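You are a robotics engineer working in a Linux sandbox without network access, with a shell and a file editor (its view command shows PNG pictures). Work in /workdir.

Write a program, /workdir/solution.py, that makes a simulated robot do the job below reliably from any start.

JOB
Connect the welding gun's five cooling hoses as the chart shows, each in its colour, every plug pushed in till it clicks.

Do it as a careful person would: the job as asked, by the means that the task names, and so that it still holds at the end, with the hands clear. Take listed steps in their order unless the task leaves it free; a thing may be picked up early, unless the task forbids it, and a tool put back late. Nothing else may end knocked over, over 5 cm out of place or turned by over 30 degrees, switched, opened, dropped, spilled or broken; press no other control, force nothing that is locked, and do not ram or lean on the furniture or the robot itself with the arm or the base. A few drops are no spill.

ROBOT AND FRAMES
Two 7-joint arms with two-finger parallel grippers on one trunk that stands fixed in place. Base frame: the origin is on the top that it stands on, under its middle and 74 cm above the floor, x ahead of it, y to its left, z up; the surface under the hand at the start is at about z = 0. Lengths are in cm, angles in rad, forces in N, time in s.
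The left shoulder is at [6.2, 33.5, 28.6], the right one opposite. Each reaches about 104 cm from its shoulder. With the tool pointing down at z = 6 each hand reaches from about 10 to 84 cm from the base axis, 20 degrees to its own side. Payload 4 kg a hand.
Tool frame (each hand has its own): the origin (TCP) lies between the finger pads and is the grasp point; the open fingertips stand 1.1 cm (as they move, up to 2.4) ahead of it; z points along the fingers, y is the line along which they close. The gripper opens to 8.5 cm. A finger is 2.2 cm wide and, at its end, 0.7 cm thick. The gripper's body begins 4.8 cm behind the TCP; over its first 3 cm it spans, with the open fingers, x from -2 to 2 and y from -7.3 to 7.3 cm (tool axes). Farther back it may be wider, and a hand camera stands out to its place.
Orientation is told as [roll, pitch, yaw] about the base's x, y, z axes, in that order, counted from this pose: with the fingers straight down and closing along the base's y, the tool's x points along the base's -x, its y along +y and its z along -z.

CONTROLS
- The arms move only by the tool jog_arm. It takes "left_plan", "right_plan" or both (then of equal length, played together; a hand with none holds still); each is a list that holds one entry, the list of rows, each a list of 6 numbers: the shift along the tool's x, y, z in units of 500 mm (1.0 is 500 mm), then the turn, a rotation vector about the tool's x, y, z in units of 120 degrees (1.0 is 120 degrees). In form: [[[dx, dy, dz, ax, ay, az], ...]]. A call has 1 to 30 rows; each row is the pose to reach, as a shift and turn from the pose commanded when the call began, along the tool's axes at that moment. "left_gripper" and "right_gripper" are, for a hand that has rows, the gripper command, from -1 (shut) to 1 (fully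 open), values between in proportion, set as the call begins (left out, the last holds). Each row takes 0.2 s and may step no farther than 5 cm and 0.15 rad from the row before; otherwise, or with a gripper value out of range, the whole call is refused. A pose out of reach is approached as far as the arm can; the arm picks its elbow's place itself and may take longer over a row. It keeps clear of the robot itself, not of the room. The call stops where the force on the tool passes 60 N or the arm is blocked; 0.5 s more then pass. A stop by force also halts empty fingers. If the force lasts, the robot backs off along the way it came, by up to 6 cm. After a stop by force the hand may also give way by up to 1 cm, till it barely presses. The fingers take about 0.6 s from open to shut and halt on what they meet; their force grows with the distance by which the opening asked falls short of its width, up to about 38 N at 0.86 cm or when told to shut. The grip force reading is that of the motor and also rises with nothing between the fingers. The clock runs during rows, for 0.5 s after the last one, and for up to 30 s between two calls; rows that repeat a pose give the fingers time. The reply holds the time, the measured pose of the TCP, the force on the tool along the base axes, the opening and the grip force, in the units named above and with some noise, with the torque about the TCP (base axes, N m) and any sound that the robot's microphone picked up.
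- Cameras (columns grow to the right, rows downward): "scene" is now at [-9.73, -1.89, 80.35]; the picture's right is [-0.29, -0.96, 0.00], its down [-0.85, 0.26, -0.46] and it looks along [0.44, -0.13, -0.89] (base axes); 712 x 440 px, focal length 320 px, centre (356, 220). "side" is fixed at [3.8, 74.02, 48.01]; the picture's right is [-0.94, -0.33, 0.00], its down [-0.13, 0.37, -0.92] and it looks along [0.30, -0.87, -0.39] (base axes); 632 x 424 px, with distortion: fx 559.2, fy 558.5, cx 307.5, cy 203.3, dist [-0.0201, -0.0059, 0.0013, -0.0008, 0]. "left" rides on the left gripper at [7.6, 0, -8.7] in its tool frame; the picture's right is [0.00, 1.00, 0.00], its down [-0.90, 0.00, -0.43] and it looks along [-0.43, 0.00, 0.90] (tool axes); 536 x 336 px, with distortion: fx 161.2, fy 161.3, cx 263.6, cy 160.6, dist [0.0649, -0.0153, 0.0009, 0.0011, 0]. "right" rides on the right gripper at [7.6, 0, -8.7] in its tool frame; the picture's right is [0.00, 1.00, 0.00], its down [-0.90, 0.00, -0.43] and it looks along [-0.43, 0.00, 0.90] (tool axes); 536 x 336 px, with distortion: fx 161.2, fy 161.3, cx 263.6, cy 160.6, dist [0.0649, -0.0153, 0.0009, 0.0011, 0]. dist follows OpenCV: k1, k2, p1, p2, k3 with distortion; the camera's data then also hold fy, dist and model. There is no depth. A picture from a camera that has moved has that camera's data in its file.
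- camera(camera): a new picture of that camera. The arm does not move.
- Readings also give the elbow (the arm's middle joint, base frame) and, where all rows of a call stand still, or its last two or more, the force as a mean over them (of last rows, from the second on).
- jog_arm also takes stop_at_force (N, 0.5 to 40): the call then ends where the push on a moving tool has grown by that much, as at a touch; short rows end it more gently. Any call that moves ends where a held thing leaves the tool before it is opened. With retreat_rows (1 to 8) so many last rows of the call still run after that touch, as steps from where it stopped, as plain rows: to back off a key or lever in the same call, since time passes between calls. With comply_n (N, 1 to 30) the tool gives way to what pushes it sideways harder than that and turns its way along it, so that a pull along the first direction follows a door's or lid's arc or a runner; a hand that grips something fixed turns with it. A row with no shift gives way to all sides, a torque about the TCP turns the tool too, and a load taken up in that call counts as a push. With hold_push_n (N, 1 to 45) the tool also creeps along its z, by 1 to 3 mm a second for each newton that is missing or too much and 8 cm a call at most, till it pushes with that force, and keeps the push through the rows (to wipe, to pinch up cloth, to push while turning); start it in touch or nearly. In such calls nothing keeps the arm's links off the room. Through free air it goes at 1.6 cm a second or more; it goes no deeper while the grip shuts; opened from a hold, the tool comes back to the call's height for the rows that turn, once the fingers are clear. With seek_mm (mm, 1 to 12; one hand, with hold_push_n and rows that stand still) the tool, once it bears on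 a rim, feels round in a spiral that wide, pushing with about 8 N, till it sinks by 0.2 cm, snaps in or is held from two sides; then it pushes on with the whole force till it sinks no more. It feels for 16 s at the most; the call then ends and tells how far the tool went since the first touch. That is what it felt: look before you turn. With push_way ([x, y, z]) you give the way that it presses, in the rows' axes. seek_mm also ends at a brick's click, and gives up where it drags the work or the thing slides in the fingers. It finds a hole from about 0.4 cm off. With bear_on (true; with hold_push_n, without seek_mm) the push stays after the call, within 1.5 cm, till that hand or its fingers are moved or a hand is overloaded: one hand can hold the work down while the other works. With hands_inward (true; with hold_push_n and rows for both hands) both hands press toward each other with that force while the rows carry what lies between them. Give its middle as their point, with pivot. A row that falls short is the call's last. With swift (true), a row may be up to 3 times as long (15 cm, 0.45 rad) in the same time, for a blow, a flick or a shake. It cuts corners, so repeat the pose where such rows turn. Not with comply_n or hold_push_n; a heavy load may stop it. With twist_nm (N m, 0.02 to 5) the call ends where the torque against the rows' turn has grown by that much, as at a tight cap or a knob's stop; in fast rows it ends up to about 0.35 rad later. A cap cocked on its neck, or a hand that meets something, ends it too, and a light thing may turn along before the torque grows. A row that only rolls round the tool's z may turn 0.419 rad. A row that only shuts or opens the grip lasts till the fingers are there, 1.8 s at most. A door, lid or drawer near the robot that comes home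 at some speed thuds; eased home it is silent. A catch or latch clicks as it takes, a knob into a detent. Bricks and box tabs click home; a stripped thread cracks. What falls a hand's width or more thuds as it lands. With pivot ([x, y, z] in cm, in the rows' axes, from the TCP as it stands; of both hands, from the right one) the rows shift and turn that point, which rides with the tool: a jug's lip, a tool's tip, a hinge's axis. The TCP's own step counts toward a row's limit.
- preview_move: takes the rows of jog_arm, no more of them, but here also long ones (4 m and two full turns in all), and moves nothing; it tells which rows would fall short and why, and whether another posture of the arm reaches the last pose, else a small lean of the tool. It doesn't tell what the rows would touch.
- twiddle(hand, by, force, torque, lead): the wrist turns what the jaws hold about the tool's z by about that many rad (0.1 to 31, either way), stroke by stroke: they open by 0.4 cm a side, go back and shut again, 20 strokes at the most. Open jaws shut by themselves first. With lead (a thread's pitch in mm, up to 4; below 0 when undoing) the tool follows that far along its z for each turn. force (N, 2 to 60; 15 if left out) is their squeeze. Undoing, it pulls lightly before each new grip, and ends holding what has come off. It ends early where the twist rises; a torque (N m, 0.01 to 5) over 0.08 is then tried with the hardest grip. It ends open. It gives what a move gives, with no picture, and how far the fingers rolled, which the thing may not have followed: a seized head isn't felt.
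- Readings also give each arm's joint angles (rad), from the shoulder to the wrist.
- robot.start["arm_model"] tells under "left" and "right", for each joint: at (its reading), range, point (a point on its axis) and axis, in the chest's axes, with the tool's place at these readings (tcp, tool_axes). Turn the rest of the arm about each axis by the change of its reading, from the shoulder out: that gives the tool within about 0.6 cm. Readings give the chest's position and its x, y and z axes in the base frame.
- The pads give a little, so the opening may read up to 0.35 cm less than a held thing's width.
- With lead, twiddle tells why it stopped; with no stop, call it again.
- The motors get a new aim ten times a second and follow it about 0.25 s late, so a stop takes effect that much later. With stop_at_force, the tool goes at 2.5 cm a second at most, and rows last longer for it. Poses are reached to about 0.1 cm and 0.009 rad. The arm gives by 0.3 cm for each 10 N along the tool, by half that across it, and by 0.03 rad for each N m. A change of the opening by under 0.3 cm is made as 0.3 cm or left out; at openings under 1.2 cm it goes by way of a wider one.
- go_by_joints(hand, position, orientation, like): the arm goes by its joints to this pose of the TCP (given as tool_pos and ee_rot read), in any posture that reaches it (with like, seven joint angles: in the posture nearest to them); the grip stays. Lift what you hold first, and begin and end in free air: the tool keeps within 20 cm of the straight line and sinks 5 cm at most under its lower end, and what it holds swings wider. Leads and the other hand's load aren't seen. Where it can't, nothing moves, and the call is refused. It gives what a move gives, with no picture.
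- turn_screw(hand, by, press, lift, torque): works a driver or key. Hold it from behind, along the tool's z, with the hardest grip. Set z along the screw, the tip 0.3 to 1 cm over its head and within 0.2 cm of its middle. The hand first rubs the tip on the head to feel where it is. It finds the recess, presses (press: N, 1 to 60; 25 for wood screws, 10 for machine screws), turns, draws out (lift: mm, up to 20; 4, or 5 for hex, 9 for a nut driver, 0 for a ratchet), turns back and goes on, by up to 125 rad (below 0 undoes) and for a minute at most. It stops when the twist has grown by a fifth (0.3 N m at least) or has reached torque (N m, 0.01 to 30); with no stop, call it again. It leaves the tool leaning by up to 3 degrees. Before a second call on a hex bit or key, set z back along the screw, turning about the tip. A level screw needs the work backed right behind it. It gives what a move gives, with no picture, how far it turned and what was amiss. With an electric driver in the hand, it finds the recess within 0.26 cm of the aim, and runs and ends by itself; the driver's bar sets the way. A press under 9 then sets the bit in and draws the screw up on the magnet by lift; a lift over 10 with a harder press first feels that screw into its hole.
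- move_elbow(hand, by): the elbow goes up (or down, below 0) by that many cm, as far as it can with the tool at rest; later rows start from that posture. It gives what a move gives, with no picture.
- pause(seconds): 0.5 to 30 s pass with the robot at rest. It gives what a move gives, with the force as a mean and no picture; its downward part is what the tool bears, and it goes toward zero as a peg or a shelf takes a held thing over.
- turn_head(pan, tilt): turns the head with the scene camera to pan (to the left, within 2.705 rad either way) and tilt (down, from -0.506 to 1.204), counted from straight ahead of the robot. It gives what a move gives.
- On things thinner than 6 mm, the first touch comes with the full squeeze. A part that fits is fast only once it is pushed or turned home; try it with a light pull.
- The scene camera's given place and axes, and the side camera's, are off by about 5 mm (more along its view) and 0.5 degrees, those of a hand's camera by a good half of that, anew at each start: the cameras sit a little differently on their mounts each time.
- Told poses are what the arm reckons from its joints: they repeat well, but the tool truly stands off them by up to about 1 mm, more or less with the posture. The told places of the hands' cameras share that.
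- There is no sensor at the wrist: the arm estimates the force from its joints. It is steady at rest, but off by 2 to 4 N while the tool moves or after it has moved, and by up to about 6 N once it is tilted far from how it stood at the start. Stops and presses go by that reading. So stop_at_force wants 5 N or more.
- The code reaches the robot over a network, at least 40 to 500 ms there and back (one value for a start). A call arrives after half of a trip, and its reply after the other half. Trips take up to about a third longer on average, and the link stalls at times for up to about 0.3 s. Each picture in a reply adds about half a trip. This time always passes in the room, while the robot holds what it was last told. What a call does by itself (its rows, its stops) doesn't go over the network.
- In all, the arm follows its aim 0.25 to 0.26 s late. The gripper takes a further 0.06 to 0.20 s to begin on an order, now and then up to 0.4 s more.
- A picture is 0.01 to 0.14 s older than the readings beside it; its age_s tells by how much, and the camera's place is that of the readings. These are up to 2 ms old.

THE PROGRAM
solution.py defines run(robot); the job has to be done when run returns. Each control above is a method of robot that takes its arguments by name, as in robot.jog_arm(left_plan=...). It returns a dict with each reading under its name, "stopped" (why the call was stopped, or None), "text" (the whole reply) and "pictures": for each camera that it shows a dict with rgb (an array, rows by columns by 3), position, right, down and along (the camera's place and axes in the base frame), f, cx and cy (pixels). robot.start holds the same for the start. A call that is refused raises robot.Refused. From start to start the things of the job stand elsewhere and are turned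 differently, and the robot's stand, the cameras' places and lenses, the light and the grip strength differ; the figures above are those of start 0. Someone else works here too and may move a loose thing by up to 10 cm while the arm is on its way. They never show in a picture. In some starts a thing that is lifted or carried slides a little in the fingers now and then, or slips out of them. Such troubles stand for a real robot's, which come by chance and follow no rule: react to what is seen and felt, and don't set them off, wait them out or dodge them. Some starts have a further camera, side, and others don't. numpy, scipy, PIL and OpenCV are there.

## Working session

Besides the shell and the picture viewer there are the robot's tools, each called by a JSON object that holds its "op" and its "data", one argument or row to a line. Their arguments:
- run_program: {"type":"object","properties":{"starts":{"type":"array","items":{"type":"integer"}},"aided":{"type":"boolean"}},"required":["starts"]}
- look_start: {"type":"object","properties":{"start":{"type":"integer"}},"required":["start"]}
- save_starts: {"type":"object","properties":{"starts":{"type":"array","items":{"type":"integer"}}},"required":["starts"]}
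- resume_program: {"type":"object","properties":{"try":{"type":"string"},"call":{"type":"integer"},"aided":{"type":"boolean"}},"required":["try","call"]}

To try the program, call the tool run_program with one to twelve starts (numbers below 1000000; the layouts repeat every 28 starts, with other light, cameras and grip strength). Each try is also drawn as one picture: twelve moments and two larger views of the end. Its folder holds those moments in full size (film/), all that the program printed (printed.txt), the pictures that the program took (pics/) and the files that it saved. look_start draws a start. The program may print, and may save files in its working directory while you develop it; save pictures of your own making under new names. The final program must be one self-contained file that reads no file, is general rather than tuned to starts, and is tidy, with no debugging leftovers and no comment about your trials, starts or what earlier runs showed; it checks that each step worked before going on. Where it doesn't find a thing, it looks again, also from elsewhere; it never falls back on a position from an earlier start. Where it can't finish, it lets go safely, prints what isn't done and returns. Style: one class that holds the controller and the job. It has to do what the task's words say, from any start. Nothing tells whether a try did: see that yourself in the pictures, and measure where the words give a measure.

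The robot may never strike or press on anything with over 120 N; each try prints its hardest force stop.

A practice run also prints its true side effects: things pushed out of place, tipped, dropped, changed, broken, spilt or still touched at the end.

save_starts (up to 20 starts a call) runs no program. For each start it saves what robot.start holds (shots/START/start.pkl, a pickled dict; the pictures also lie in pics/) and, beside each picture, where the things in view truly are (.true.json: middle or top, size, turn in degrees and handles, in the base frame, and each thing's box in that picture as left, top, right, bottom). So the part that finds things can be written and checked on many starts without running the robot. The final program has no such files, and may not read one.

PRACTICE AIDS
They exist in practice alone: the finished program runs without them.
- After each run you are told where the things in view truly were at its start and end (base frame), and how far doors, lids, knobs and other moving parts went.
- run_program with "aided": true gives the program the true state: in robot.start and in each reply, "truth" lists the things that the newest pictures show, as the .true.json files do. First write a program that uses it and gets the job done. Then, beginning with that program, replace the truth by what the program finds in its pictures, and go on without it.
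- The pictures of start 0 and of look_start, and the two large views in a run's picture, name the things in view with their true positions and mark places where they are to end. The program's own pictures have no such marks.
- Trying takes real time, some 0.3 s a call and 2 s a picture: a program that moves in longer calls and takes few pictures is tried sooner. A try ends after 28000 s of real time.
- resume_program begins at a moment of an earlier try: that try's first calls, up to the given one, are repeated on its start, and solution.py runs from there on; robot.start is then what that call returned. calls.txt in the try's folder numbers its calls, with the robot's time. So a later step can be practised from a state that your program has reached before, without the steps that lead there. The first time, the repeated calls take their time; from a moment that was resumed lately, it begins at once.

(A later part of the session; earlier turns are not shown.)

```bash
cd /workdir && cat src/50_plan.py src/60_act.py; cat dev1.py
```

```text
    # ---------------------------------------------------------------- planning

    def hand_balls(self, stances):
        """The hand at these stances as balls: their centres and their radii."""
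        half = READY_GAP / 2
        side = [(x, half + 0.45, z, 0.45) for x in (-0.7, 0.7) for z in (2.0, 1.2, 0.2, -0.9)]
        side += [(0, half + 1.5, -2.6, 1.5), (0, 1.5, -6.5, 2.0), (6.0, 3.5, -16.0, 2.0)]
        side += [(x, y, z, 1.1) for x in (-0.8, 0.8) for y, z in ((half / 2 + 4.0, -4.6), (half / 4 + 5.5, -7.0))]
        middle = [(0, 0, -12.5, 4.1), (0, 0, -18, 4.7), (0, 0, -25, 4.7), (0, 0, -WRIST, 5.0),
                  (8, 0, -10, 2.3), (-4.7, 0, -10.2, 2.0)]
        balls = np.array(side + [(x, -y, z, r) for x, y, z, r in side] + middle)
        tcp, axes = self.pose_of(np.atleast_2d(stances))
        return tcp[:, None] + np.einsum("sij,bj->sbi", axes, balls[:, :3]), balls[:, 3]

    @staticmethod
    def box_distance(points, *boxes):
        """The distance of points from the nearest of some boxes, below zero inside."""
        distance = np.inf
        for low, high, *_ in boxes:
            outside = np.maximum(np.subtract(low, points), points - high)
            inside = np.minimum(outside.max(-1), 0)
            distance = np.minimum(distance, np.linalg.norm(np.maximum(outside, 0), axis=-1) + inside)
        return distance

    def gun_distance(self, points):
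        return self.box_distance(self.to_gun(points), *GUN_BLOCKS, *GUN_FITTINGS)

    def room_distance(self, points):
        bench = self.box_distance(self.to_gun(points), *GUN_BLOCKS, *GUN_FITTINGS, *BENCH)
        return np.minimum(bench, self.box_distance(points, *STAND))

    def clearance(self, stances, balls=np.zeros((0, 4))):
        """How far the hand at each stance stays from the room and from some balls."""
        centres, radii = self.hand_balls(stances)
        apart = cdist(centres.reshape(-1, 3), balls[:, :3]) - balls[:, 3]
        apart = apart.min(1, initial=np.inf).reshape(centres.shape[:2])
        return (np.minimum(self.room_distance(centres), apart) - radii).min(1)

    def pinches(self, hand, at, axis, lean, roll, deepest=0.6, floor=0.1, gap=READY_GAP):
        """The stances that pinch round things at these places, as deep as the floor lets them."""
        pitch, facing = np.arcsin(axis[..., 2]), self.heading(at - self.shoulder[hand])
        yaw = self.heading(axis) + np.arcsin(np.clip(np.tan(pitch) * np.tan(roll), -1, 1))
        turns = np.broadcast_arrays(facing + self.wrap(yaw - facing), lean + pitch, roll)
        stances = np.stack([*np.broadcast_arrays(*np.moveaxis(at, -1, 0), turns[0])[:3], *turns], -1).reshape(-1, 6)
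        lean, roll = stances[:, 4], stances[:, 5]
        corner = 1.1 * np.abs(np.sin(lean)) + (gap / 2 + 0.4) * np.abs(np.sin(roll))
        depth = (np.maximum(stances[:, 2], HOSE_RADIUS) - floor - corner) / (np.cos(lean) * np.cos(roll))
        return self.backed(stances, -np.minimum(depth, deepest))

    def stance_cost(self, hand, stances):
        """How awkward it is to come down to each stance; infinite without the reach or the room for it."""
        raised = self.backed(stances, HOVER)
        reach = np.minimum(self.reach_margin(hand, stances), self.reach_margin(hand, raised))
        room = np.minimum(self.clearance(stances), self.clearance(raised))
        cost = 0.4 * np.maximum(5 - reach, 0) + 2 * np.maximum(1.2 - room, 0) + 8 * np.abs(stances[:, 5])
        cost += 0.06 * np.maximum(-SIDE[hand] * stances[:, 1], 0)
        cost += 5 * np.maximum(0.35 - self.wrist_bend(hand, stances), 0)
        cost += 12 * (cdist(stances[:, :2], self.bad_spots) < 1.3).sum(1)
        return np.where((reach > 0.5) & (room > 0.3), cost, np.inf)

    def foreign(self, *plugs):
        """All hoses and plugs as balls, except for these plugs and their halves of a hose."""
        return np.vstack([self.untraced] + [self.outline(other) for other in self.plugs
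                                            if all(other is not plug for plug in plugs)])

    def clutter_cost(self, stances, balls, gap=READY_GAP):
        """How badly the open fingers would meet these balls on their way down to each stance."""
        tcp, axes = self.pose_of(stances)
        balls = balls[cdist(balls[:, :3], stances[:, :3]).min(1) < 13]
        local = (balls[:, :3] - tcp[:, None]) @ axes
        tips, knuckles = ((self.box_distance(local, ((-x, -y, -30), (x, y, z))) - balls[:, 3]).min(1, initial=np.inf)
                          for x, y, z in ((1.1, gap / 2 + 0.72, FINGERTIP), (1.9, gap / 2 + 3.8, -2)))
        return 4 * np.maximum(0.4 - tips, 0) + 40 * np.clip(-0.05 - tips, 0, 0.6) + np.clip(0.5 - knuckles, 0, 2)

    def grip_of(self, stance, plug):
        """How a plug sits in a hand at this stance: its middle in the tool frame and the hand's lean on it."""
        tcp, axes = self.pose_of(stance)
        middle, axis = (plug.at - tcp) @ axes, plug.axis @ axes
        return SimpleNamespace(middle=middle * [1, 0, 1], lean=np.arctan2(axis[2], axis[0]))

    def port_stance(self, name, grip, roll, short):
        """The stance that holds a plug on the axis of a port, that much short of its seat."""
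        stance = np.array([0, 0, 0, self.gun[2], grip.lean, roll])
        tcp, axes = self.pose_of(stance)
        stance[:3] = self.at_port(name, short) - tcp - axes @ grip.middle
        return stance

    def port_roll(self, hand, name, grip):
        """The best roll of the hand at a port and its cost, which is infinite if none will do."""
        rolls = np.linspace(-0.5, 0.5, 11)
        stances = np.array([self.port_stance(name, grip, roll, short) for short in (0, 4) for roll in rolls])
        stubs = [(*self.at_port(other, short), SLEEVE_RADIUS)
                 for other in self.seated if other != name for short in range(-1, 4)]
        room = self.clearance(stances, np.reshape(stubs, (-1, 4))).reshape(2, -1).min(0)
        reach = self.reach_margin(hand, stances).reshape(2, -1).min(0)
        cost = 4 * np.abs(rolls) + 0.4 * np.maximum(5 - reach, 0) + 3 * np.maximum(0.7 - room, 0)
        cost += 0.06 * max(-SIDE[hand] * stances[0, 1], 0) + 3 * self.bad_ports.count((hand, name))
        cost[(room < 0.1) | (reach < 0.5)] = np.inf
        return rolls[cost.argmin()], cost.min()

    @staticmethod
    def cheapest(kind, hand, stances, costs, plug, name, gap=READY_GAP, width=2 * SLEEVE_RADIUS):
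        """A plan for the cheapest of some stances."""
        best = costs.argmin()
        return SimpleNamespace(kind=kind, hand=hand, stance=stances[best], cost=costs[best], plug=plug, port=name,
                               gap=gap, width=np.broadcast_to(width, costs.shape)[best], spot=None)

    def plan_connection(self, hand, plug, name):
        """The cheapest way for a hand to take a plug by its sleeve and bring it to a port."""
        plans, balls = [], self.foreign(plug)
        rolls = np.linspace(-0.24, 0.24, 7) if plug.at[2] < 2 else np.linspace(-0.5, 0.5, 11)
        for lean, behind in itertools.product(LEANS, (0.3, 0.05, 0.7)):
            stances = self.pinches(hand, plug.at - behind * plug.axis, plug.axis, lean, rolls)
            cost = self.stance_cost(hand, stances) + self.clutter_cost(stances, balls)
            cost += 4 * abs(lean - 0.25) + 4 * abs(behind - 0.3) + 40 * (plug.at[2] < 2) * rolls ** 2
            cost += 15 * np.maximum(stances[:, 2] - plug.at[2] + 0.1, 0)
            plan = self.cheapest("connect", hand, stances, cost, plug, name)
            if plan.cost < np.inf:
                plan.cost += self.port_roll(hand, name, self.grip_of(plan.stance, plug))[1]
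            plans.append(plan)
        return min(plans, key=lambda plan: plan.cost)

    @staticmethod
    def free_end(plug):
        """Points of a hose that may be laid elsewhere, from nipple and sleeve back to its middle or its port."""
        held = plug.mate.course[-2::-1] if plug.mate and plug.mate.port else np.zeros((0, 3))
        return np.vstack([plug.at + (NIPPLE_TIP - 0.3) * plug.axis, plug.at, plug.course, held])

    def layings(self, plug):
        """Shapes into which the free end of a hose can be bent: its points and the turn at each."""
        points = self.free_end(plug)[::-1]
        steps = np.diff(points, axis=0)
        lengths = np.linalg.norm(steps[:, :2], axis=1)
        share = np.minimum(np.cumsum(lengths) / (lengths.sum() - 5), 1)
        bend, wave = np.reshape(np.meshgrid(np.linspace(-2.4, 2.4, 33), np.linspace(-1, 1, 9)), (2, -1, 1))
        turns = bend * share * (2 - share) + wave * np.sin(np.pi * share)
        laid = points[0] + np.cumsum(lengths[:, None] * self.direction(self.heading(steps) + turns, 0), axis=1)
        laid[..., 2] = SLEEVE_RADIUS
        return laid[:, ::-1], turns[:, ::-1]

    def plan_spot(self, hand, stance, plug, name, takers=HANDS):
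        """Where a hand that took an end of a hose at this stance should lay it down for these hands, and the cost."""
        points = self.free_end(plug)[:-1]
        held = cdist(points, [stance[:3]]).argmin()
        laid, turns = self.layings(plug)
        at, axis = laid[:, 1], self.direction(self.heading(plug.axis) + turns[:, 0], 0)
        lean = stance[4] - (held < 3) * np.arcsin(plug.axis[2]) * np.cos(stance[3] - self.heading(plug.axis))
        spots = np.zeros((len(at), 6)) + [0, 0, 0, stance[3], lean, 0]
        offset = Rotation.from_rotvec(np.outer(turns[:, held], [0, 0, 1])).apply(stance[:3] - points[held])
        spots[:, :3], spots[:, 3] = laid[:, held] + offset, stance[3] + turns[:, held]
        spots[:, 2] = max(stance[2] - plug.at[2] + SLEEVE_RADIUS + 0.1, 0.3 + 1.1 * abs(np.sin(lean)))
        takes = []
        for taker, slant in itertools.product(takers, LEANS):
            grip = SimpleNamespace(middle=np.array([0.3, 0, 2.0]), lean=slant)
            takes.append(self.stance_cost(taker, self.pinches(taker, at, axis, slant, 0))
                         + self.port_roll(taker, name, grip)[1] + 4 * abs(slant - 0.25))
        cost = self.stance_cost(hand, spots) + np.minimum(np.min(takes, axis=0), 20)
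        cost += 10 * np.maximum(0.5 - self.clearance((stance + spots) / 2 + [0, 0, 3, 0, 0, 0]), 0)
        balls = self.foreign(plug)
        for places, room, weight in ((at, 4.5, 1), (at, 2.8, 4), (laid[:, 0], 1.5, 2), (spots, 2.0, 1)):
            apart = (cdist(places[:, :2], balls[:, :2]) - balls[:, 3]).min(1, initial=np.inf)
            cost += weight * np.maximum(room - apart, 0)
        moved = np.linalg.norm(at - plug.at, axis=1)
        bent = (self.wrap(np.diff(self.heading(laid[:, :-2] - laid[:, 2:]), axis=1)) ** 2).sum(1)
        cost += 0.12 * moved + 3 * np.maximum(4 - moved, 0) + 6 * len(takers) * (bent - bent.min())
        cost += 0.05 * np.linalg.norm(at - self.at_port(name, 17), axis=1)
        cost += 3 * np.maximum(1.5 - self.room_distance(laid), 0).max(1)
        cost += np.maximum(7 - at[:, 0], 0) + np.maximum(-laid[..., 0].min(1), 0)
        cost += 4 * (cdist(spots[:, :2], self.used_spots) < 3).sum(1) + 0.7 * self.strain(plug, at, axis)
        return spots[cost.argmin()], cost.min()

    def strain(self, plug, at, axis):
        """By how much a plug at such a pose would be too far from the port that holds its other end."""
        if not plug.mate or not plug.mate.port:
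            return 0
        span = at + (FERRULE_END - 3) * axis - self.at_port(plug.mate.port, 3 - FERRULE_END)
        return np.maximum(np.linalg.norm(span, axis=-1) - (HOSE_LENGTH[plug.colour] - 9), 0)

    def plan_regrip(self, hand, plug, name):
        """The cheapest way for a hand to take a sleeve however it can be had, and lay it down for a better grip."""
        lean, roll, behind = np.reshape(np.meshgrid(
            (-0.3, 0, 0.3, 0.6), (0, -0.2, 0.2, -0.35, 0.35, -0.5, 0.5), (-0.5, 0.2, 0.9)), (3, -1))
        at = plug.at + np.outer(0.8 * lean - behind, plug.axis)
        plans, balls = [], self.foreign(plug)
        for gap, floor, extra in SLEEVE_PINCHES:
            stances = self.pinches(hand, at, plug.axis, lean, roll, 0.6, floor, gap)
            bite = max(plug.at[2], SLEEVE_RADIUS) - floor - (gap / 2 + 0.4) * np.abs(np.sin(roll))
            cost = self.stance_cost(hand, stances) + self.clutter_cost(stances, balls, gap) + extra
            cost += 10 * np.maximum(0.35 - bite, 0) + 2 * np.abs(behind - 0.2) + 2 * np.abs(lean - 0.15)
            plans.append(self.cheapest("regrip", hand, stances, np.where(bite > 0, cost, np.inf), plug, name, gap))
        return self.with_spot(min(plans, key=lambda plan: plan.cost), [hand])

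    def plan_shift(self, hand, plug, name):
        """The cheapest way for a hand to pinch an awkward plug, or the hose behind it, and lay it in a better place."""
        points = self.free_end(plug)
        hose = points[3:3 if plug.port else -3]
        body = plug.at + np.outer([NIPPLE_TIP - 0.3, 0, -SLEEVE_HALF], plug.axis)
        at = np.vstack([np.maximum(body, [-np.inf, -np.inf, SLEEVE_RADIUS]), hose])
        axis = np.vstack([[plug.axis] * 3, (points[2:-2] - points[4:])[:len(hose)]])
        leans, facing = np.linspace(-0.6, 0.6, 7)[:, None, None], np.array([1, -1])[:, None, None]
        number = np.arange(2 * len(leans) * len(at)) % len(at)
        nipple, sleeve = number == 0, (number == 1) | (number == 2)
        shown = self.support(self.views, at)[:, COLOURS.index(plug.colour)]
        doubt = np.r_[[0 if plug.score else np.inf] * 3, 30 * np.maximum(0.65 - shown[3:], 0)]
        plans, balls = [], self.foreign(plug, plug.mate)
        for gap, floor, extra in HOSE_PINCHES:
            stances = self.pinches(hand, at, facing * self.unit(axis * [1, 1, 0]), leans, 0, 1.2, floor)
            cost = self.stance_cost(hand, stances) + self.clutter_cost(stances, balls, gap) + extra + doubt[number]
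            cost += 0.45 * number + 1.5 * ~sleeve + np.where(nipple, 10, 3) * np.abs(stances[:, 4])
            cost[nipple & (np.abs(stances[:, 4]) > 0.45)] = np.inf
            cost[np.where(sleeve, gap < READY_GAP, at[number, 2] < floor + 0.2)] = np.inf
            width = 2 * np.where(sleeve, SLEEVE_RADIUS, HOSE_RADIUS)
            plans.append(self.cheapest("shift", hand, stances, cost, plug, name, gap, width))
        return self.with_spot(min(plans, key=lambda plan: plan.cost), HANDS)

    def with_spot(self, plan, takers):
        if plan.cost < np.inf:
            plan.spot, cost = self.plan_spot(plan.hand, plan.stance, plan.plug, plan.port, takers)
            plan.cost += 0.4 * cost
        return plan

    def wishes(self):
        """For one unfinished hose after another: its ends with the ports that they belong in."""
        for colour, *names in sorted(CHART, key=lambda row: not self.seated.keys() & row[1:]):
            there = [self.seated[name] for name in names if name in self.seated]
            twin = [row[2] for row in CHART if row[0] == colour and not self.seated.keys() & row[1:]]
            loose = [plug for plug in self.plugs if plug.colour == colour and not plug.port]
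< truncated lines 228-367 >
...lg.norm(self.force(hand)) > 16:
            raise Trouble("the hose is caught")

    def release(self, hand):
        """Opens the fingers and draws them back."""
        self.held = None
        if self.gap(hand) < READY_GAP - 0.2:
            self.set_gap(hand, READY_GAP)
        back = self.backed(self.stance(hand), 5.0)
        if back[2] < TRAVEL_HEIGHT + 4:
            self.glide(hand, self.eased(hand, [back, np.r_[back[:2], max(back[2], TRAVEL_HEIGHT), back[3:]]]), 3.0)

    def carry(self, goal):
        """Takes the held plug to a stance, over the loose hoses and round the front of the loops."""
        hand, plug = self.held.hand, self.held.plug
        here = self.stance(hand)
        (start, first, _), (end, last, _) = self.to_gun(np.array([here[:3], goal[:3]]))
        crossing = any(min(first, last) < PORTS[name][0] < max(first, last) for name in self.seated if name != plug.port)
        front = -19.0 if crossing else -8.0
        way = []
        for depth, side, share in ((min(start, -8.0), first, 0.1), (min(start, front), first, 0.3),
                                   (min(end, front), last, 1.0)):
            turns = here[3:] + share * (goal[3:] - here[3:])
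            at = self.from_gun([depth, side, max(CARRY_HEIGHT, goal[2])])
            if excess := self.strain(plug, at, self.direction(turns[0], 0)):
                at -= 1.1 * excess * self.unit((at - self.at_port(plug.mate.port, 5)) * [1, 1, 0])
            way.append(np.r_[at, turns])
        self.move(hand, self.eased(hand, way + [goal]), step=3.0)

    def put_down(self, spot):
        """Lifts what is held till the plug is off the bench, and lays it down."""
        hand = self.held.hand
        here = self.stance(hand)
        lift = min(3 + 0.45 * np.linalg.norm(self.held.stance[:3] - self.held.plug.at), 9)
        way = [np.r_[here[:2], max(here[2], self.held.stance[2] + lift), here[3:]]]
        way += [spot + [0, 0, height, 0, 0, 0] for height in (lift, 2.0)]
        self.move(hand, self.eased(hand, way), step=2.0)
        self.glide(hand, [spot], step=0.7, stop_at_force=8)
        self.used_spots = np.vstack([self.used_spots, spot[:2]])
        self.held = None

    def measure_grip(self, name, grip):
        """How the plug sits in the fingers now, as the other hand's camera sees it."""
        hand, colour = self.held.hand, self.held.plug.colour
        tcp, axes = self.pose(hand)
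        busy = [self.stance(hand), self.port_stance(name, grip, self.stance(hand)[5], 0)]
        views = []
        for slope in (0.75, 0.5):
            stance = self.watching(hand, tcp + axes @ grip.middle, slope, busy)
            if stance is not None and self.glide(OTHER[hand], self.eased(OTHER[hand], [stance])):
                views.append(self.look(OTHER[hand]))
        self.check_hold(hand, 2 * SLEEVE_RADIUS)
        if not views:
            return grip
        forward, down, lean = np.reshape(np.meshgrid(*np.linspace(-1, 1, 9) * [[1.0], [0.7], [0.55]]), (3, -1))
        at = tcp + (grip.middle + np.column_stack([forward, 0 * down, down])) @ axes.T
        axis = self.direction(0, grip.lean + lean) @ axes.T
        best = (self.plug_score(views, colour, at, axis) - 0.1 * (forward ** 2 + down ** 2 + lean ** 2)).argmax()
        plug = self.fit_plug(views, self.plug(colour, at[best], axis[best]), 0.12, (0.3, 60, 0.3, 200, 1), axes)
        return self.grip_of(self.stance(hand), plug) if plug.score > 0.4 else grip

    def nudge(self, hand, shift, turn=np.zeros(3)):
        """A slow small move from the pose last commanded, given in the base frame.  Tells what was heard."""
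        count = int(np.linalg.norm(shift) / 0.3) + 1
        row = (np.array([shift, turn]) @ self.pose(hand)[1]).ravel()
        return self.jog(hand, np.outer(np.arange(1, count + 1) / count, row)).get("heard") or ""

    def push(self, name, grip):
        """Pushes the plug into the port.  Tells whether it went in; if not, it is drawn back."""
        hand = self.held.hand
        inward = self.direction(self.gun[2], 0)
        rest, straight = self.force(hand), self.pose(hand)[1]
        gone, turned, load = np.zeros((3, 3))
        heard = ""
        for step, stuck in ((1.5, 1.45), (1.0, 1.05), *[(0.4, 1.0)] * 6):
            shift = step * inward + 0.03 * (load - (load @ inward) * inward)
            turn = Rotation.from_matrix(straight @ self.pose(hand)[1].T).as_rotvec()
            heard += self.nudge(hand, shift, turn)
            gone, turned, load = gone + shift, turned + turn, self.force(hand) - rest
            tcp, axes = self.pose(hand)
            short = (self.at_port(name, 0) - tcp - axes @ grip.middle) @ inward
            if "snap" in heard or short > stuck or load @ inward < -38 or self.now["stopped"]:
                break
        if "snap" not in heard and short > 0.8:
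            self.nudge(hand, -gone, -turned)
            self.check_hold(hand, 2 * SLEEVE_RADIUS)
            return False
        for _ in range(2):
            heard += self.nudge(hand, 0.035 * (self.force(hand) - rest), -turned / 2)
        if "snap" in heard and "pop" not in heard:
            self.clicked.add(name)
        return True

    def insert(self, name, grip, probes):
        """Feels for the way into a port.  Tells whether the plug is in."""
        hand = self.held.hand
        roll, cost = self.port_roll(hand, name, grip)
        if cost == np.inf or grip.middle[2] > FINGERTIP + 0.3:
            raise Trouble("the plug has slid too far in the fingers")
        self.move(hand, [self.port_stance(name, grip, roll, 3.8)], step=2.0)
        self.check_slack(hand)
        for side, up, lean in probes:
            tip = grip.middle + NIPPLE_TIP * self.direction(0, grip.lean)
            guess = SimpleNamespace(middle=tip - NIPPLE_TIP * self.direction(0, grip.lean + lean), lean=grip.lean + lean)
            aim = self.port_stance(name, guess, roll, 2.2) + [0, side, up, 0, 0, 0]
            for _ in range(2):
                self.move(hand, [aim], step=0.8)
            self.check_hold(hand, 2 * SLEEVE_RADIUS)
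            if self.push(name, guess):
                return True
        self.move(hand, [self.port_stance(name, grip, roll, 3.8)], step=0.8)
        return False

    def connect(self, hand, name):
        """Brings the held plug to its port and pushes it in."""
        grip = self.grip_of(self.held.stance, self.held.plug)
        stage = self.port_stance(name, grip, self.port_roll(hand, name, grip)[0], 8)
        stage[2] = CARRY_HEIGHT
        self.carry(stage)
        self.check_slack(hand)
        for probes in (PROBES[:5], PROBES):
            grip = self.measure_grip(name, grip)
            if self.insert(name, grip, probes):
                return
            self.move(hand, self.eased(hand, [stage]), step=2.0)
        self.bad_ports.append((hand, name))
        raise Trouble("the plug did not enter")

    def let_go(self, hand):
        """After a trouble: lays down what the hand still holds, and opens it."""
        try:
            if self.held and self.gap(hand) > 0.4:
                spot = self.plan_spot(hand, self.held.stance, self.held.plug, self.held.port)[0]
                self.make_room(hand, [self.stance(hand), spot])
                if np.linalg.norm(self.stance(hand)[:3] - spot[:3]) > 8:
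                    self.carry(spot + [0, 0, CARRY_HEIGHT, 0, 0, 0])
                self.put_down(spot)
        except Trouble as trouble:
            print(trouble)
        self.release(hand)

    def attempt(self, plan):
        self.tries.append(plan.port)
        try:
            self.approach(plan)
            if plan.kind == "shift":
                self.grasp(plan)
                self.put_down(plan.spot)
            else:
                plan = self.aim_again(plan)
                self.grasp(plan)
                if plan.kind == "regrip":
                    self.regrip(plan)
                self.connect(plan.hand, plan.port)
            self.release(plan.hand)
        except Trouble as trouble:
            print(f"Port {plan.port}: {trouble}.")
            if not self.held:
                self.bad_spots = np.vstack([self.bad_spots, plan.stance[:2]])
            self.let_go(plan.hand)

    def missing(self):
        """The connections that the last survey does not show as made."""
        return [f"{left}-{right}" for _, left, right in CHART
                if not {left, right} <= self.clicked or self.seated[left].mate is not self.seated[right]]

    def work(self):
        """Looks and acts, round after round, till all is connected or nothing more can be done."""
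        self.find_gun()
        self.measure_gun()
        self.survey(again=False)
        idle = 0
        while self.missing() and idle < 4 and len(self.tries) < ROUNDS:
            plan = self.next_plan()
            idle = 0 if plan else idle + 1
            if plan:
                self.attempt(plan)
            self.survey(again=not plan)

    def run(self):
        try:
            self.work()
        except (Trouble, self.robot.Refused) as trouble:
            print(f"Stopped: {trouble}.")
            if self.held:
                self.let_go(self.held.hand)
        for hand in sorted(HANDS, key=lambda hand: -SIDE[hand] * self.stance(hand)[1]):
            self.park(hand, 32)
        missing = self.missing()
        print("Not done: " + ", ".join(missing) if missing else "All five hoses are connected and have clicked.")

import pickle, time
np.set_printoptions(precision=2,suppress=True,linewidth=200)
def L(*a): print(*a,file=LOG)
def things(v): return (v.truth['things'] if isinstance(v.truth,dict) else v.truth) if getattr(v,'truth',None) else []
def true_plugs(views):
    H={}
    for v in views:
        for t in things(v): H[(t['name'],tuple(np.round(t['centre'],0)))]=t
    T=list(H.values()); plugs=[]
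    for t in T:
        if 'hose plug' in t['name']:
            col=t['name'].split()[0]; c=np.array(t['centre'])
            if any(np.linalg.norm(p.centre-c)<0.5 for p in plugs): continue
            ks=[(abs(np.linalg.norm(np.array(k)-c)-2.4),i,np.array(k)) for i,h in enumerate(T) if h['name']==col+' cooling hose' for k in h['corners']]
            if not ks: continue
            best=min(ks,key=lambda x:x[0]); a=c-best[2]; a/=np.linalg.norm(a)
            plugs.append(SimpleNamespace(colour=col,centre=c,at=c-0.4*a,axis=a,hose=best[1]))
    return plugs
class Dev(HoseJob):
    npic=0; nsurvey=0; tag=''
    def jog(self, h, rows, gap=None, **o):
        r=super().jog(h,rows,gap,**o)
        extra=[l[:160] for l in r['text'].split('\n') if not l.startswith(('left_','right_','chest','head','time_s','left joints','right joints'))]
        L(f"  {r['time_s']:.1f} {h[0]} n={len(rows)} st",np.round(self.stance(h),2).tolist(),'F',r[h+'_wrist_force'],'gap',r[h+'_finger_gap'],'q',np.round(r[h+'_joint angles'],1).tolist(),o or '',*extra)
        if np.linalg.norm(r[OTHER[h]+'_wrist_force'])>9 and not self.held: L('OTHER FORCE',r[OTHER[h]+'_wrist_force'])
        return r
    def glide(self,h,way,*a,**o):
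        ok=super().glide(h,way,*a,**o)
        if not ok: L('GLIDE FAILED',h,np.round(way[-1],2).tolist(),self.now['stopped'])
        return ok
    def unwind(self,hand):
        L('UNWIND',hand); super().unwind(hand); L('  q',self.now[hand+'_joint angles'])
    def look(self,camera):
        orig=self.robot.camera; box={}
        def cam(camera):
            box['r']=orig(camera=camera); return box['r']
        real=self.robot
        self.robot=SimpleNamespace(camera=cam)
        try: v=super().look(camera)
        finally: self.robot=real
        v.truth=box['r'].get('truth'); v.time=self.now['time_s']; v.n=self.npic; self.npic+=1
        d={k:x for k,x in vars(v).items() if k not in('rgb','free')}; d['gun']=self.gun; d['tag']=self.tag; d['clicked']=set(self.clicked)
        d['now']={k:x for k,x in self.now.items() if k.startswith(('left_','right_'))}; d['grey']=dict(self.grey)
        if camera in HANDS: d['gap']=self.gap(camera)
        d['rgb']=cv2.imencode('.png',v.rgb.astype(np.uint8))[1]
        pickle.dump(d,open(f'view{v.n:03d}.pkl','wb')); self.lastview=v
        return v
    def survey(self,again):
        self.tag=f'survey{self.nsurvey}'; self.nsurvey+=1
        super().survey(again); T=true_plugs(self.views); out=[]
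        for p in self.plugs:
            p.true=min((t for t in T if t.colour==p.colour),key=lambda t:np.linalg.norm(t.at-p.at),default=None)
        for p in self.plugs:
            e=np.linalg.norm(p.true.at-p.at) if p.true else 0
            flag=('!%.1f'%e if e>0.45 else '')+('' if p.mate else '!lone')+('!pair' if p.mate and p.true and p.true.hose!=p.mate.true.hose else '')
            out.append((p.port+('' if p.port in self.clicked else '(%.2f)'%p.short) if p.port else '%s%.2f%s'%(p.colour[0],p.score,self.to_gun(p.at).round(1).tolist()))+flag)
        out+=['!MISS %s%s'%(t.colour[0],self.to_gun(t.at).round(1).tolist()) for t in T if not any(p.true is t for p in self.plugs)]
        L(f"== {self.tag} t={self.now['time_s']:.0f} view{self.views[0].n}",*out); LOG.flush()
    def fit_gun(self,views,guess):
        ok=super().fit_gun(views,guess); L('FITGUN',ok,guess,self.gun*[1,1,44],[len(v.labels) for v in views],self.mount['left']*[100,100,100,1,1,1],self.mount['right']*[100,100,100,1,1,1]); return ok
    def attempt(self,plan):
        self.tag=plan.kind+plan.port
        L('PLAN',self.tag,plan.hand,self.to_gun(plan.stance[:3]),plan.stance[3:],'cost %.1f'%plan.cost,plan.gap,plan.width,'' if plan.spot is None else ('spot',self.to_gun(plan.spot[:3]),plan.spot[3:]))
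        super().attempt(plan)
    def let_go(self,hand):
        import sys; L('TROUBLE',sys.exc_info()[1]); self.look(hand); super().let_go(hand)
    def aim_again(self,plan):
        at=plan.plug.at; a=super().aim_again(plan); T=true_plugs([self.lastview])
        t=min(T,key=lambda t:np.linalg.norm(t.at-at),default=None)
        L('aim view',self.lastview.n,'moved',a.plug.at-at,'err',a.plug.at-t.at if t else '','cost %.1f'%a.cost); return a
    def measure_grip(self,name,grip):
        hand=self.held.hand; v=self.look(hand); g=super().measure_grip(name,grip); T=true_plugs([v,self.lastview])
        t=min(T,key=lambda t:np.linalg.norm(t.at-v.tcp),default=None); tg=self.grip_of(self.stance(hand),t) if t else g
        L('grip view',v.n,'prior',grip.middle[::2],'%.3f'%grip.lean,'seen',g.middle[::2],'%.3f'%g.lean,'true',tg.middle[::2],'%.3f'%tg.lean,'tip y %.2f'%((t.at+3*t.axis-v.tcp)@v.tool[:,1] if t else 0),'SAME' if g is grip else ''); return g
    def regrip(self,plan):
        L('regrip from',plan.stance[2:],plan.gap,'spot',self.to_gun(plan.spot[:3]),plan.spot[3:]); super().regrip(plan); L('regripped',self.to_gun(self.held.stance[:3]),self.held.stance[3:])
    def push(self,name,grip):
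        ok=super().push(name,grip); L('push',name,ok,name in self.clicked); return ok
ROUNDS=35
LOG=open('log.txt','w')
def run(robot):
    try: Dev(robot).run()
    finally: LOG.flush()
```

```bash
cd /workdir && sed -n 220,290p src/50_plan.py; sed -n 1,85p src/60_act.py
```

```text
        return plan

    def wishes(self):
        """For one unfinished hose after another: its ends with the ports that they belong in."""
        for colour, *names in sorted(CHART, key=lambda row: not self.seated.keys() & row[1:]):
            there = [self.seated[name] for name in names if name in self.seated]
            twin = [row[2] for row in CHART if row[0] == colour and not self.seated.keys() & row[1:]]
            loose = [plug for plug in self.plugs if plug.colour == colour and not plug.port]
            for plug in there:
                if plug.port not in self.clicked:
                    yield [(plug, plug.port)]
            if len(there) == 2 and twin and all(plug.mate and not plug.mate.port for plug in there):
                if len(self.views) > 2 * SURVEY_PICTURES:
                    yield [(there[1], twin[0])]
            elif len(there) == 1 and there[0].mate:
                yield [(there[0].mate, names[there[0].port == names[0]])]
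            elif not there:
                hoses = [(plug, plug.mate) for plug in loose
                         if plug.mate and not plug.mate.port and plug.at[1] > plug.mate.at[1]]
                for hose in sorted(hoses, key=lambda hose: -hose[0].course[:, 0].mean() - hose[1].course[:, 0].mean()):
                    yield list(zip(hose, names))
                for plug in loose:
                    if not plug.mate:
                        yield [(plug, names[int(plug.axis[1] < 0)])]

    def shove_cost(self, plug, name):
        """How much worse it is to plug this end in first: it shoves the other end over the bench."""
        if not plug.mate or plug.mate.port:
            return 0
        slack = HOSE_LENGTH[plug.colour] - np.linalg.norm(plug.mate.at - self.at_port(name, 0))
        return 0.25 * max(slack, 0) - 2 * (name in INNER_PORTS)

    def best_plan(self, wishes):
        """The best thing to do about some plugs: the simplest that will do, by chance after much trouble."""
        best, least = None, np.inf
        whim = 2.0 * max(sum(self.tries.count(name) for _, name in wishes) - 2, 0)
        for planner, extra, enough in ((self.plan_connection, 0, 5), (self.plan_regrip, 2, 10), (self.plan_shift, 5, 0)):
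            for hand, (plug, name) in itertools.product(HANDS, wishes):
                if plug.score or planner == self.plan_shift:
                    plan = planner(hand, plug, name)
                    cost = plan.cost + extra + self.shove_cost(plug, name) + self.chance.uniform(0, whim)
                    if cost < least:
                        best, least = plan, cost
            if best and best.cost + whim < enough:
                break
        return best

    def next_plan(self):
        """What to do for the first hose that needs it; a hose that has given much trouble waits."""
        for wishes in sorted(self.wishes(), key=lambda wishes: sum(self.tries.count(name) for _, name in wishes) // 5):
            if plan := self.best_plan(wishes):
                return plan
        return None

    def watching(self, hand, at, slope, busy):
        """The best stance for the other hand to look down at a held plug from the side, or None."""
        other = OTHER[hand]
        side = SIDE[other]
        ahead, away, rise, yaw, lean, roll = np.reshape(np.meshgrid(
            (-5, 0, 5), (14, 17, 20, 24), (9, 12, 15, 18), (0, 0.7), (-0.3, 0, 0.3, 0.6), (0.1, 0.35, 0.6)), (6, -1))
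        offset = np.column_stack([ahead, side * away, rise])
        stances = self.looking_from(at + offset, np.column_stack([self.gun[2] - side * yaw, lean, -side * roll]))
        centres, radii = self.hand_balls(busy)
        room = self.clearance(stances, np.column_stack([np.vstack(centres), np.tile(radii, len(busy))]))
        reach = self.reach_margin(other, stances)
        cost = 0.25 * np.linalg.norm(offset, axis=1) + 0.15 * np.abs(ahead) + 2 * np.abs(lean - 0.2) + 2 * yaw
        cost += 8 * np.abs(np.arctan2(rise, away) - side * self.stance(hand)[5] - slope)
        cost += 0.4 * np.maximum(4 - reach, 0) + np.maximum(4 - room, 0) + np.maximum(11.5 - stances[:, 2], 0)
        seen = self.sight(stances, at + np.array([[-3, 0, 0], [3, 0, 0]]))[1].all(1)
        cost[~seen | (room < 2) | (reach < 0.5)] = np.inf
        return stances[cost.argmin()] if cost.min() < np.inf else None
    # ----------------------------------------------------------------- actions

    def approach(self, plan):
        """Brings the open fingers over what they are to take."""
        stances = [plan.stance, self.backed(plan.stance, HOVER)]
        if plan.kind != "connect":
            stances.append(plan.spot)
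        if plan.kind != "shift":
            stances.append(self.port_stance(plan.port, self.grip_of(plan.stance, plan.plug), 0, 4))
        self.make_room(plan.hand, stances)
        if not self.reach(plan.hand, stances[1], plan.gap):
            raise Trouble(f"the {plan.hand} hand did not get over the plug")

    def aim_again(self, plan):
        """Looks at the plug from close by and plans the grip anew."""
        if plan.plug.port:
            return plan
        view, seen = self.look(plan.hand), plan.plug
        plug = self.fit_plug(self.views + 4 * [view], seen, step=0.15)
        if self.plug_score([view], plug.colour, plug.at, plug.axis) < min(0.55, seen.score - 0.3):
            raise Trouble("the plug is not where it was seen")
        seen.at, seen.axis = plug.at, plug.axis
        again = (self.plan_connection if plan.kind == "connect" else self.plan_regrip)(plan.hand, seen, plan.port)
        if again.cost > plan.cost + 8:
            raise Trouble("there is no room for the fingers")
        if again.gap != plan.gap:
            self.set_gap(plan.hand, again.gap)
        return again

    def pinch(self, plan):
        """Goes the last bit and shuts the fingers."""
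        hand = plan.hand
        self.glide(hand, [plan.stance], step=0.7, stop_at_force=8)
        stance = self.stance(hand)
        if np.linalg.norm(stance[:3] - plan.stance[:3]) > 0.35:
            raise Trouble("something is in the way of the fingers")
        self.set_gap(hand, 0)
        self.check_hold(hand, plan.width)
        self.held = SimpleNamespace(hand=hand, stance=stance, plug=plan.plug, port=plan.port)

    def lift(self, plan):
        """Draws what is held out of its port, if it is in one, and lifts it a little."""
        hand, plug = plan.hand, plan.plug
        self.clicked.discard(plug.port)
        if plug.port:
            self.move(hand, [self.held.stance - np.r_[2.5 * plug.axis, 0, 0, 0]], step=0.4)
        self.move(hand, [self.backed(self.stance(hand), 2.5)], step=1.3)
        self.check_hold(hand, plan.width)

    def grasp(self, plan):
        self.move(plan.hand, [self.backed(plan.stance, distance) for distance in (HOVER - 1, 2.0)], step=2.0)
        self.pinch(plan)
        self.lift(plan)

    def regrip(self, plan):
        """Lays the held plug down and, with the fingers still round it, takes it properly."""
        hand, plug = plan.hand, plan.plug
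        grip = self.grip_of(self.held.stance, plug)
        self.put_down(plan.spot)
        tcp, axes = self.pose(hand)
        plug.at = np.r_[(tcp + axes @ grip.middle)[:2], SLEEVE_RADIUS]
        plug.axis = self.direction(self.stance(hand)[3], 0)
        moved = plug.at + FERRULE_END * plug.axis - plug.course[0]
        plug.course = plug.course + np.outer(np.linspace(1, 0, len(plug.course)), moved)
        self.set_gap(hand, READY_GAP)
        again = self.plan_connection(hand, plug, plan.port)
        if again.cost > 14:
            raise Trouble("the plug cannot be taken well where it lies now")
        self.pinch(again)
        self.lift(again)

    def check_hold(self, hand, width):
        if not -0.3 < self.gap(hand) - width < 0.15:
            raise Trouble("the fingers do not hold what they should")

    def check_slack(self, hand):
        if np.linalg.norm(self.force(hand)) > 16:
            raise Trouble("the hose is caught")

    def release(self, hand):
        """Opens the fingers and draws them back."""
        self.held = None
        if self.gap(hand) < READY_GAP - 0.2:
            self.set_gap(hand, READY_GAP)
        back = self.backed(self.stance(hand), 5.0)
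```

```bash
cd /workdir && cat exp.py; cat rep.py off.py t_rep.py lg.sh fails.sh; ls runs | tail -30
```

```text
np.set_printoptions(precision=2,suppress=True,linewidth=200)
def run(robot):
    J=HoseJob(robot); J.gun=np.array([38.5,8.5,0]); 
    def show(tag,hand):
        t=robot.camera(camera=hand)['truth']; t=t['things'] if isinstance(t,dict) else t
        print(tag,J.stance(hand),J.force(hand),J.gap(hand),J.now['stopped'] and J.now['stopped'][:60],[x['centre'] for x in t if x['name']=='yellow hose plug'])
    hand='left'; J.park('right',55)
    at=np.array([36.8,5.4,0.8]); st=J.backed(np.r_[at,0,0.3,0],0.5)
    print(J.clearance(st))
    J.reach(hand,J.backed(st,8),3.7); J.glide(hand,[J.backed(st,2)],step=2,stop_at_force=12); show('above',hand)
    J.glide(hand,[st],step=0.7,stop_at_force=8); show('down',hand)
    J.set_gap(hand,0); show('shut',hand)
    J.glide(hand,[J.backed(st,2.5)],step=1.3); show('lift',hand)
    J.glide(hand,[st+[-8,0,3,0.4,0,0]],step=2); show('moved',hand)
    J.glide(hand,[st+[-8,-2,9,0.8,0,0]],step=2); show('high',hand)
    J.glide(hand,[st+[-4.5,-0.5,2,0.3,0,0]],step=2); J.glide(hand,[st+[-4.5,-0.5,0.1,0.3,0,0]],step=0.7,stop_at_force=8); J.set_gap(hand,3.7); J.glide(hand,[J.backed(J.stance(hand),14)]); show('laid',hand)
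    at=np.array([36.7,-28.6,0.8]); t=0.55
    st=np.r_[at+[0.3+0.7*np.cos(t),0,0.8+0.7*np.sin(t)],-np.pi/2,0,t]
    J.park('right',65); print(J.reach_margin(hand,st),J.clearance(st))
    J.reach(hand,J.backed(st,8),0); J.glide(hand,[J.backed(st,0.5)],step=2,stop_at_force=12); show('above',hand)
    low=np.r_[st[0]-0.3,st[1],0.1+0.7*np.sin(t),st[3:]]
    J.glide(hand,[st,low],step=0.5,stop_at_force=12); show('down',hand)
    for d in (1,2,4):
        J.glide(hand,[low-[d,0,0,0,0,0.05*d]],step=0.7,stop_at_force=12); show('raked %d'%d,hand)
    J.glide(hand,[J.stance(hand)+[0.5,0,14,0,0,0]]); show('up',hand)
def rep(p,a,b):
    p='src/'+p; s=open(p).read(); assert s.count(a)==1,(p,a,s.count(a)); open(p,'w').write(s.replace(a,b))
def between(p,a,b,new):
    p='src/'+p; s=open(p).read(); i=s.index(a); j=s.index(b,i) if b else len(s); open(p,'w').write(s[:i]+new+s[j:])
import glob,sys
from lv import *
src=''.join(open(f).read() for f in sorted(glob.glob('src/*.py')))
G={}; exec(compile(src,'all','exec'),G); globals().update({k:v for k,v in G.items() if not k.startswith('__')})
import pickle
np.set_printoptions(precision=2,suppress=True,linewidth=200)
class FakeRobot: start=pickle.load(open('shots/0/start.pkl','rb'))
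def job(): return HoseJob(FakeRobot())
def prep(J,v):
    v.free=np.ones(v.rgb.shape[:2],np.float32)
    if getattr(v,'grey',None): J.grey.update(v.grey)
    if v.camera in HANDS:
        o,a=v.origin,v.axes; J.place(v,np.zeros(6)); J.hide_fingers(v,v.gap/2); v.origin,v.axes=o,a
        if hasattr(v,'now'): J.now.update(v.now); J.hide_hand(v,OTHER[v.camera])
    return v
def true_plugs(views):
    H={}
    for v in views:
        for t in v.things: H[(t['name'],tuple(np.round(t['centre'],0)))]=t
    T=list(H.values()); plugs=[]
    for t in T:
        if 'hose plug' in t['name']:
            col=t['name'].split()[0]; c=np.array(t['centre'])
            if any(np.linalg.norm(p.centre-c)<0.5 for p in plugs): continue
            ks=[(abs(np.linalg.norm(np.array(k)-c)-2.4),i,np.array(k)) for i,h in enumerate(T) if h['name']==col+' cooling hose' for k in h['corners']]
            if not ks: continue
            best=min(ks,key=lambda x:x[0])
            a=c-best[2]; a/=np.linalg.norm(a)
            plugs.append(SimpleNamespace(colour=col,centre=c,at=c-0.4*a,axis=a,hose=best[1],res=best[0],t=t))
    return plugs
def surveys(run):
    S={}
    for v in views(run):
        if v.tag.startswith('survey'): S.setdefault(v.tag,[]).append(v)
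    return S
def load(J,V):
    J.gun=V[0].gun; J.views=[prep(J,v) for v in V]; J.clicked=set(getattr(V[0],'clicked',PORTS)); J.read_survey()
def report(J):
    T=true_plugs(J.views); out=[]
    for p in J.plugs: p.true=min((t for t in T if t.colour==p.colour),key=lambda t:np.linalg.norm(t.at-p.at),default=None)
    for p in J.plugs:
        e=np.linalg.norm(p.true.at-p.at) if p.true else 0
        flag=('!%.1f%s'%(e,J.to_gun(p.at).round(1)) if e>0.45 else '')+('' if p.mate else '!lone')+('!pair' if p.mate and p.true and p.true.hose!=p.mate.true.hose else '')
        out.append((p.port+('' if p.port in J.clicked else '(%.2f)'%p.short) if p.port else '%s%.2f'%(p.colour[0],p.score))+flag)
    return ' '.join(out+['!MISS %s%s'%(t.colour[0],J.to_gun(t.at).round(1)) for t in T if not any(p.true is t for p in J.plugs)])
def top(J,plan=None,S=10):
    im=np.full((S*58,S*90,3),60,np.uint8); col={'red':(0,0,255),'blue':(255,120,0),'yellow':(0,220,220)}
    px=lambda p:tuple(np.int32((np.array([18,6])-J.to_gun(np.asarray(p)[:3])[[1,0]])*S).tolist())
    for lo,hi,*_ in GUN_BLOCKS: cv2.rectangle(im,px(J.from_gun(lo)),px(J.from_gun(hi)),(120,120,120),-1)
    for b in J.untraced: cv2.circle(im,px(b),2,(170,170,170),-1)
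    B=[(b,p.colour) for p in J.plugs for b in J.outline(p)]
    for b,c in sorted(B,key=lambda x:x[0][2]): cv2.circle(im,px(b),int(b[3]*S*0.8),tuple(np.clip(np.array(col[c])*0.7+min(b[2],9)*16,0,255).tolist()),-1)
    for t in true_plugs(J.views): cv2.line(im,px(t.at),px(t.at+3*t.axis),(255,255,255),1)
    if plan:
        for st,c in ((plan.stance,(0,255,0)),(plan.spot,(255,0,255))):
            if st is None: continue
            tcp,ax=J.pose_of(st)
            for s in(1,-1): cv2.polylines(im,[np.array([px(tcp+ax@[x,s*y,2.4]) for x,y in np.array(((-1.1,0),(1.1,0),(1.1,.7),(-1.1,.7)))+[0,plan.gap/2]])],True,c,1)
        if plan.spot is not None:
            laid,turns=J.layings(plan.plug); k=np.linalg.norm(J.free_end(plan.plug)[:-1]-plan.stance[:3],axis=1).argmin()
            b=(np.linalg.norm(laid[:,k,:2]-plan.spot[:2],axis=1)+9*abs(turns[:,k]+plan.stance[3]-plan.spot[3])).argmin(); cv2.polylines(im,[np.array([px(p) for p in laid[b]])],False,(255,0,255),1)
        cv2.putText(im,'%s %s %.1f'%(plan.port,plan.hand,plan.cost),(5,S*47),0,0.6,(0,255,0),1)
    return im
from off import *
import time
for a in sys.argv[1:]:
    run,only=a.split(':'); S=surveys(run)
    for k in (only.split(',') if only else [t[6:] for t in S]):
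        V=S['survey'+k]; J=job(); t0=time.time(); load(J,V); t1=time.time(); plan=J.next_plan()
        print(run[4:],k,'%.0f %.0f'%(t1-t0,time.time()-t1),report(J),'|',plan and ' '.join(map(str,(plan.kind,plan.port,plan.hand,plan.stance[2:],plan.gap,plan.width,round(float(plan.cost),1)))),flush=True)
        for v in V:
            for k in ('hues','free','rgb'): vars(v).pop(k,None)
# compact log: lg.sh RUN [from] [to]
grep -v '^  ' runs/$1/log.txt | grep -v '^aim\|^grip' | sed 's/array//g; s/  */ /g; s/\[ /[/g; s/stopped in row.*: the force on the tool changed.*/TOUCH/' | awk '/^== survey/{o=$2" "$3" "$4; for(i=5;i<=NF;i++){ t=$i; while (t ~ /\[/ && t !~ /\]/) {i++; t=t $i}; if (t ~ /!/ || t ~ /^[A-K]/ || prev=="!MISS") o=o" "t; prev=t}; print o; next} {print}' | cut -c1-${W:-170}
for f in "$@"; do echo "## $f"; awk '/^PLAN/{p=$0} /^GLIDE FAILED|^OTHER/{print substr(p,1,70); print prev; print $0} {prev=$0}' runs/$f/log.txt | sed 's/hand out of reach, approached as far as the arm can//; s/ F \[[^]]*\] gap [0-9.]*//' | cut -c1-220; done
014_start34
014_start36
014_start37
014_start38
014_start39
014_start40
014_start41
015_start30
015_start31
015_start33
015_start35
015_start38
015_start39
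016_start57
016_start58
016_start59
016_start60
016_start61
016_start62
016_start63
016_start65
016_start66
016_start67
016_start68
016_start69
017_start65
018_start65
019_start65
020_start65
021_start66
```

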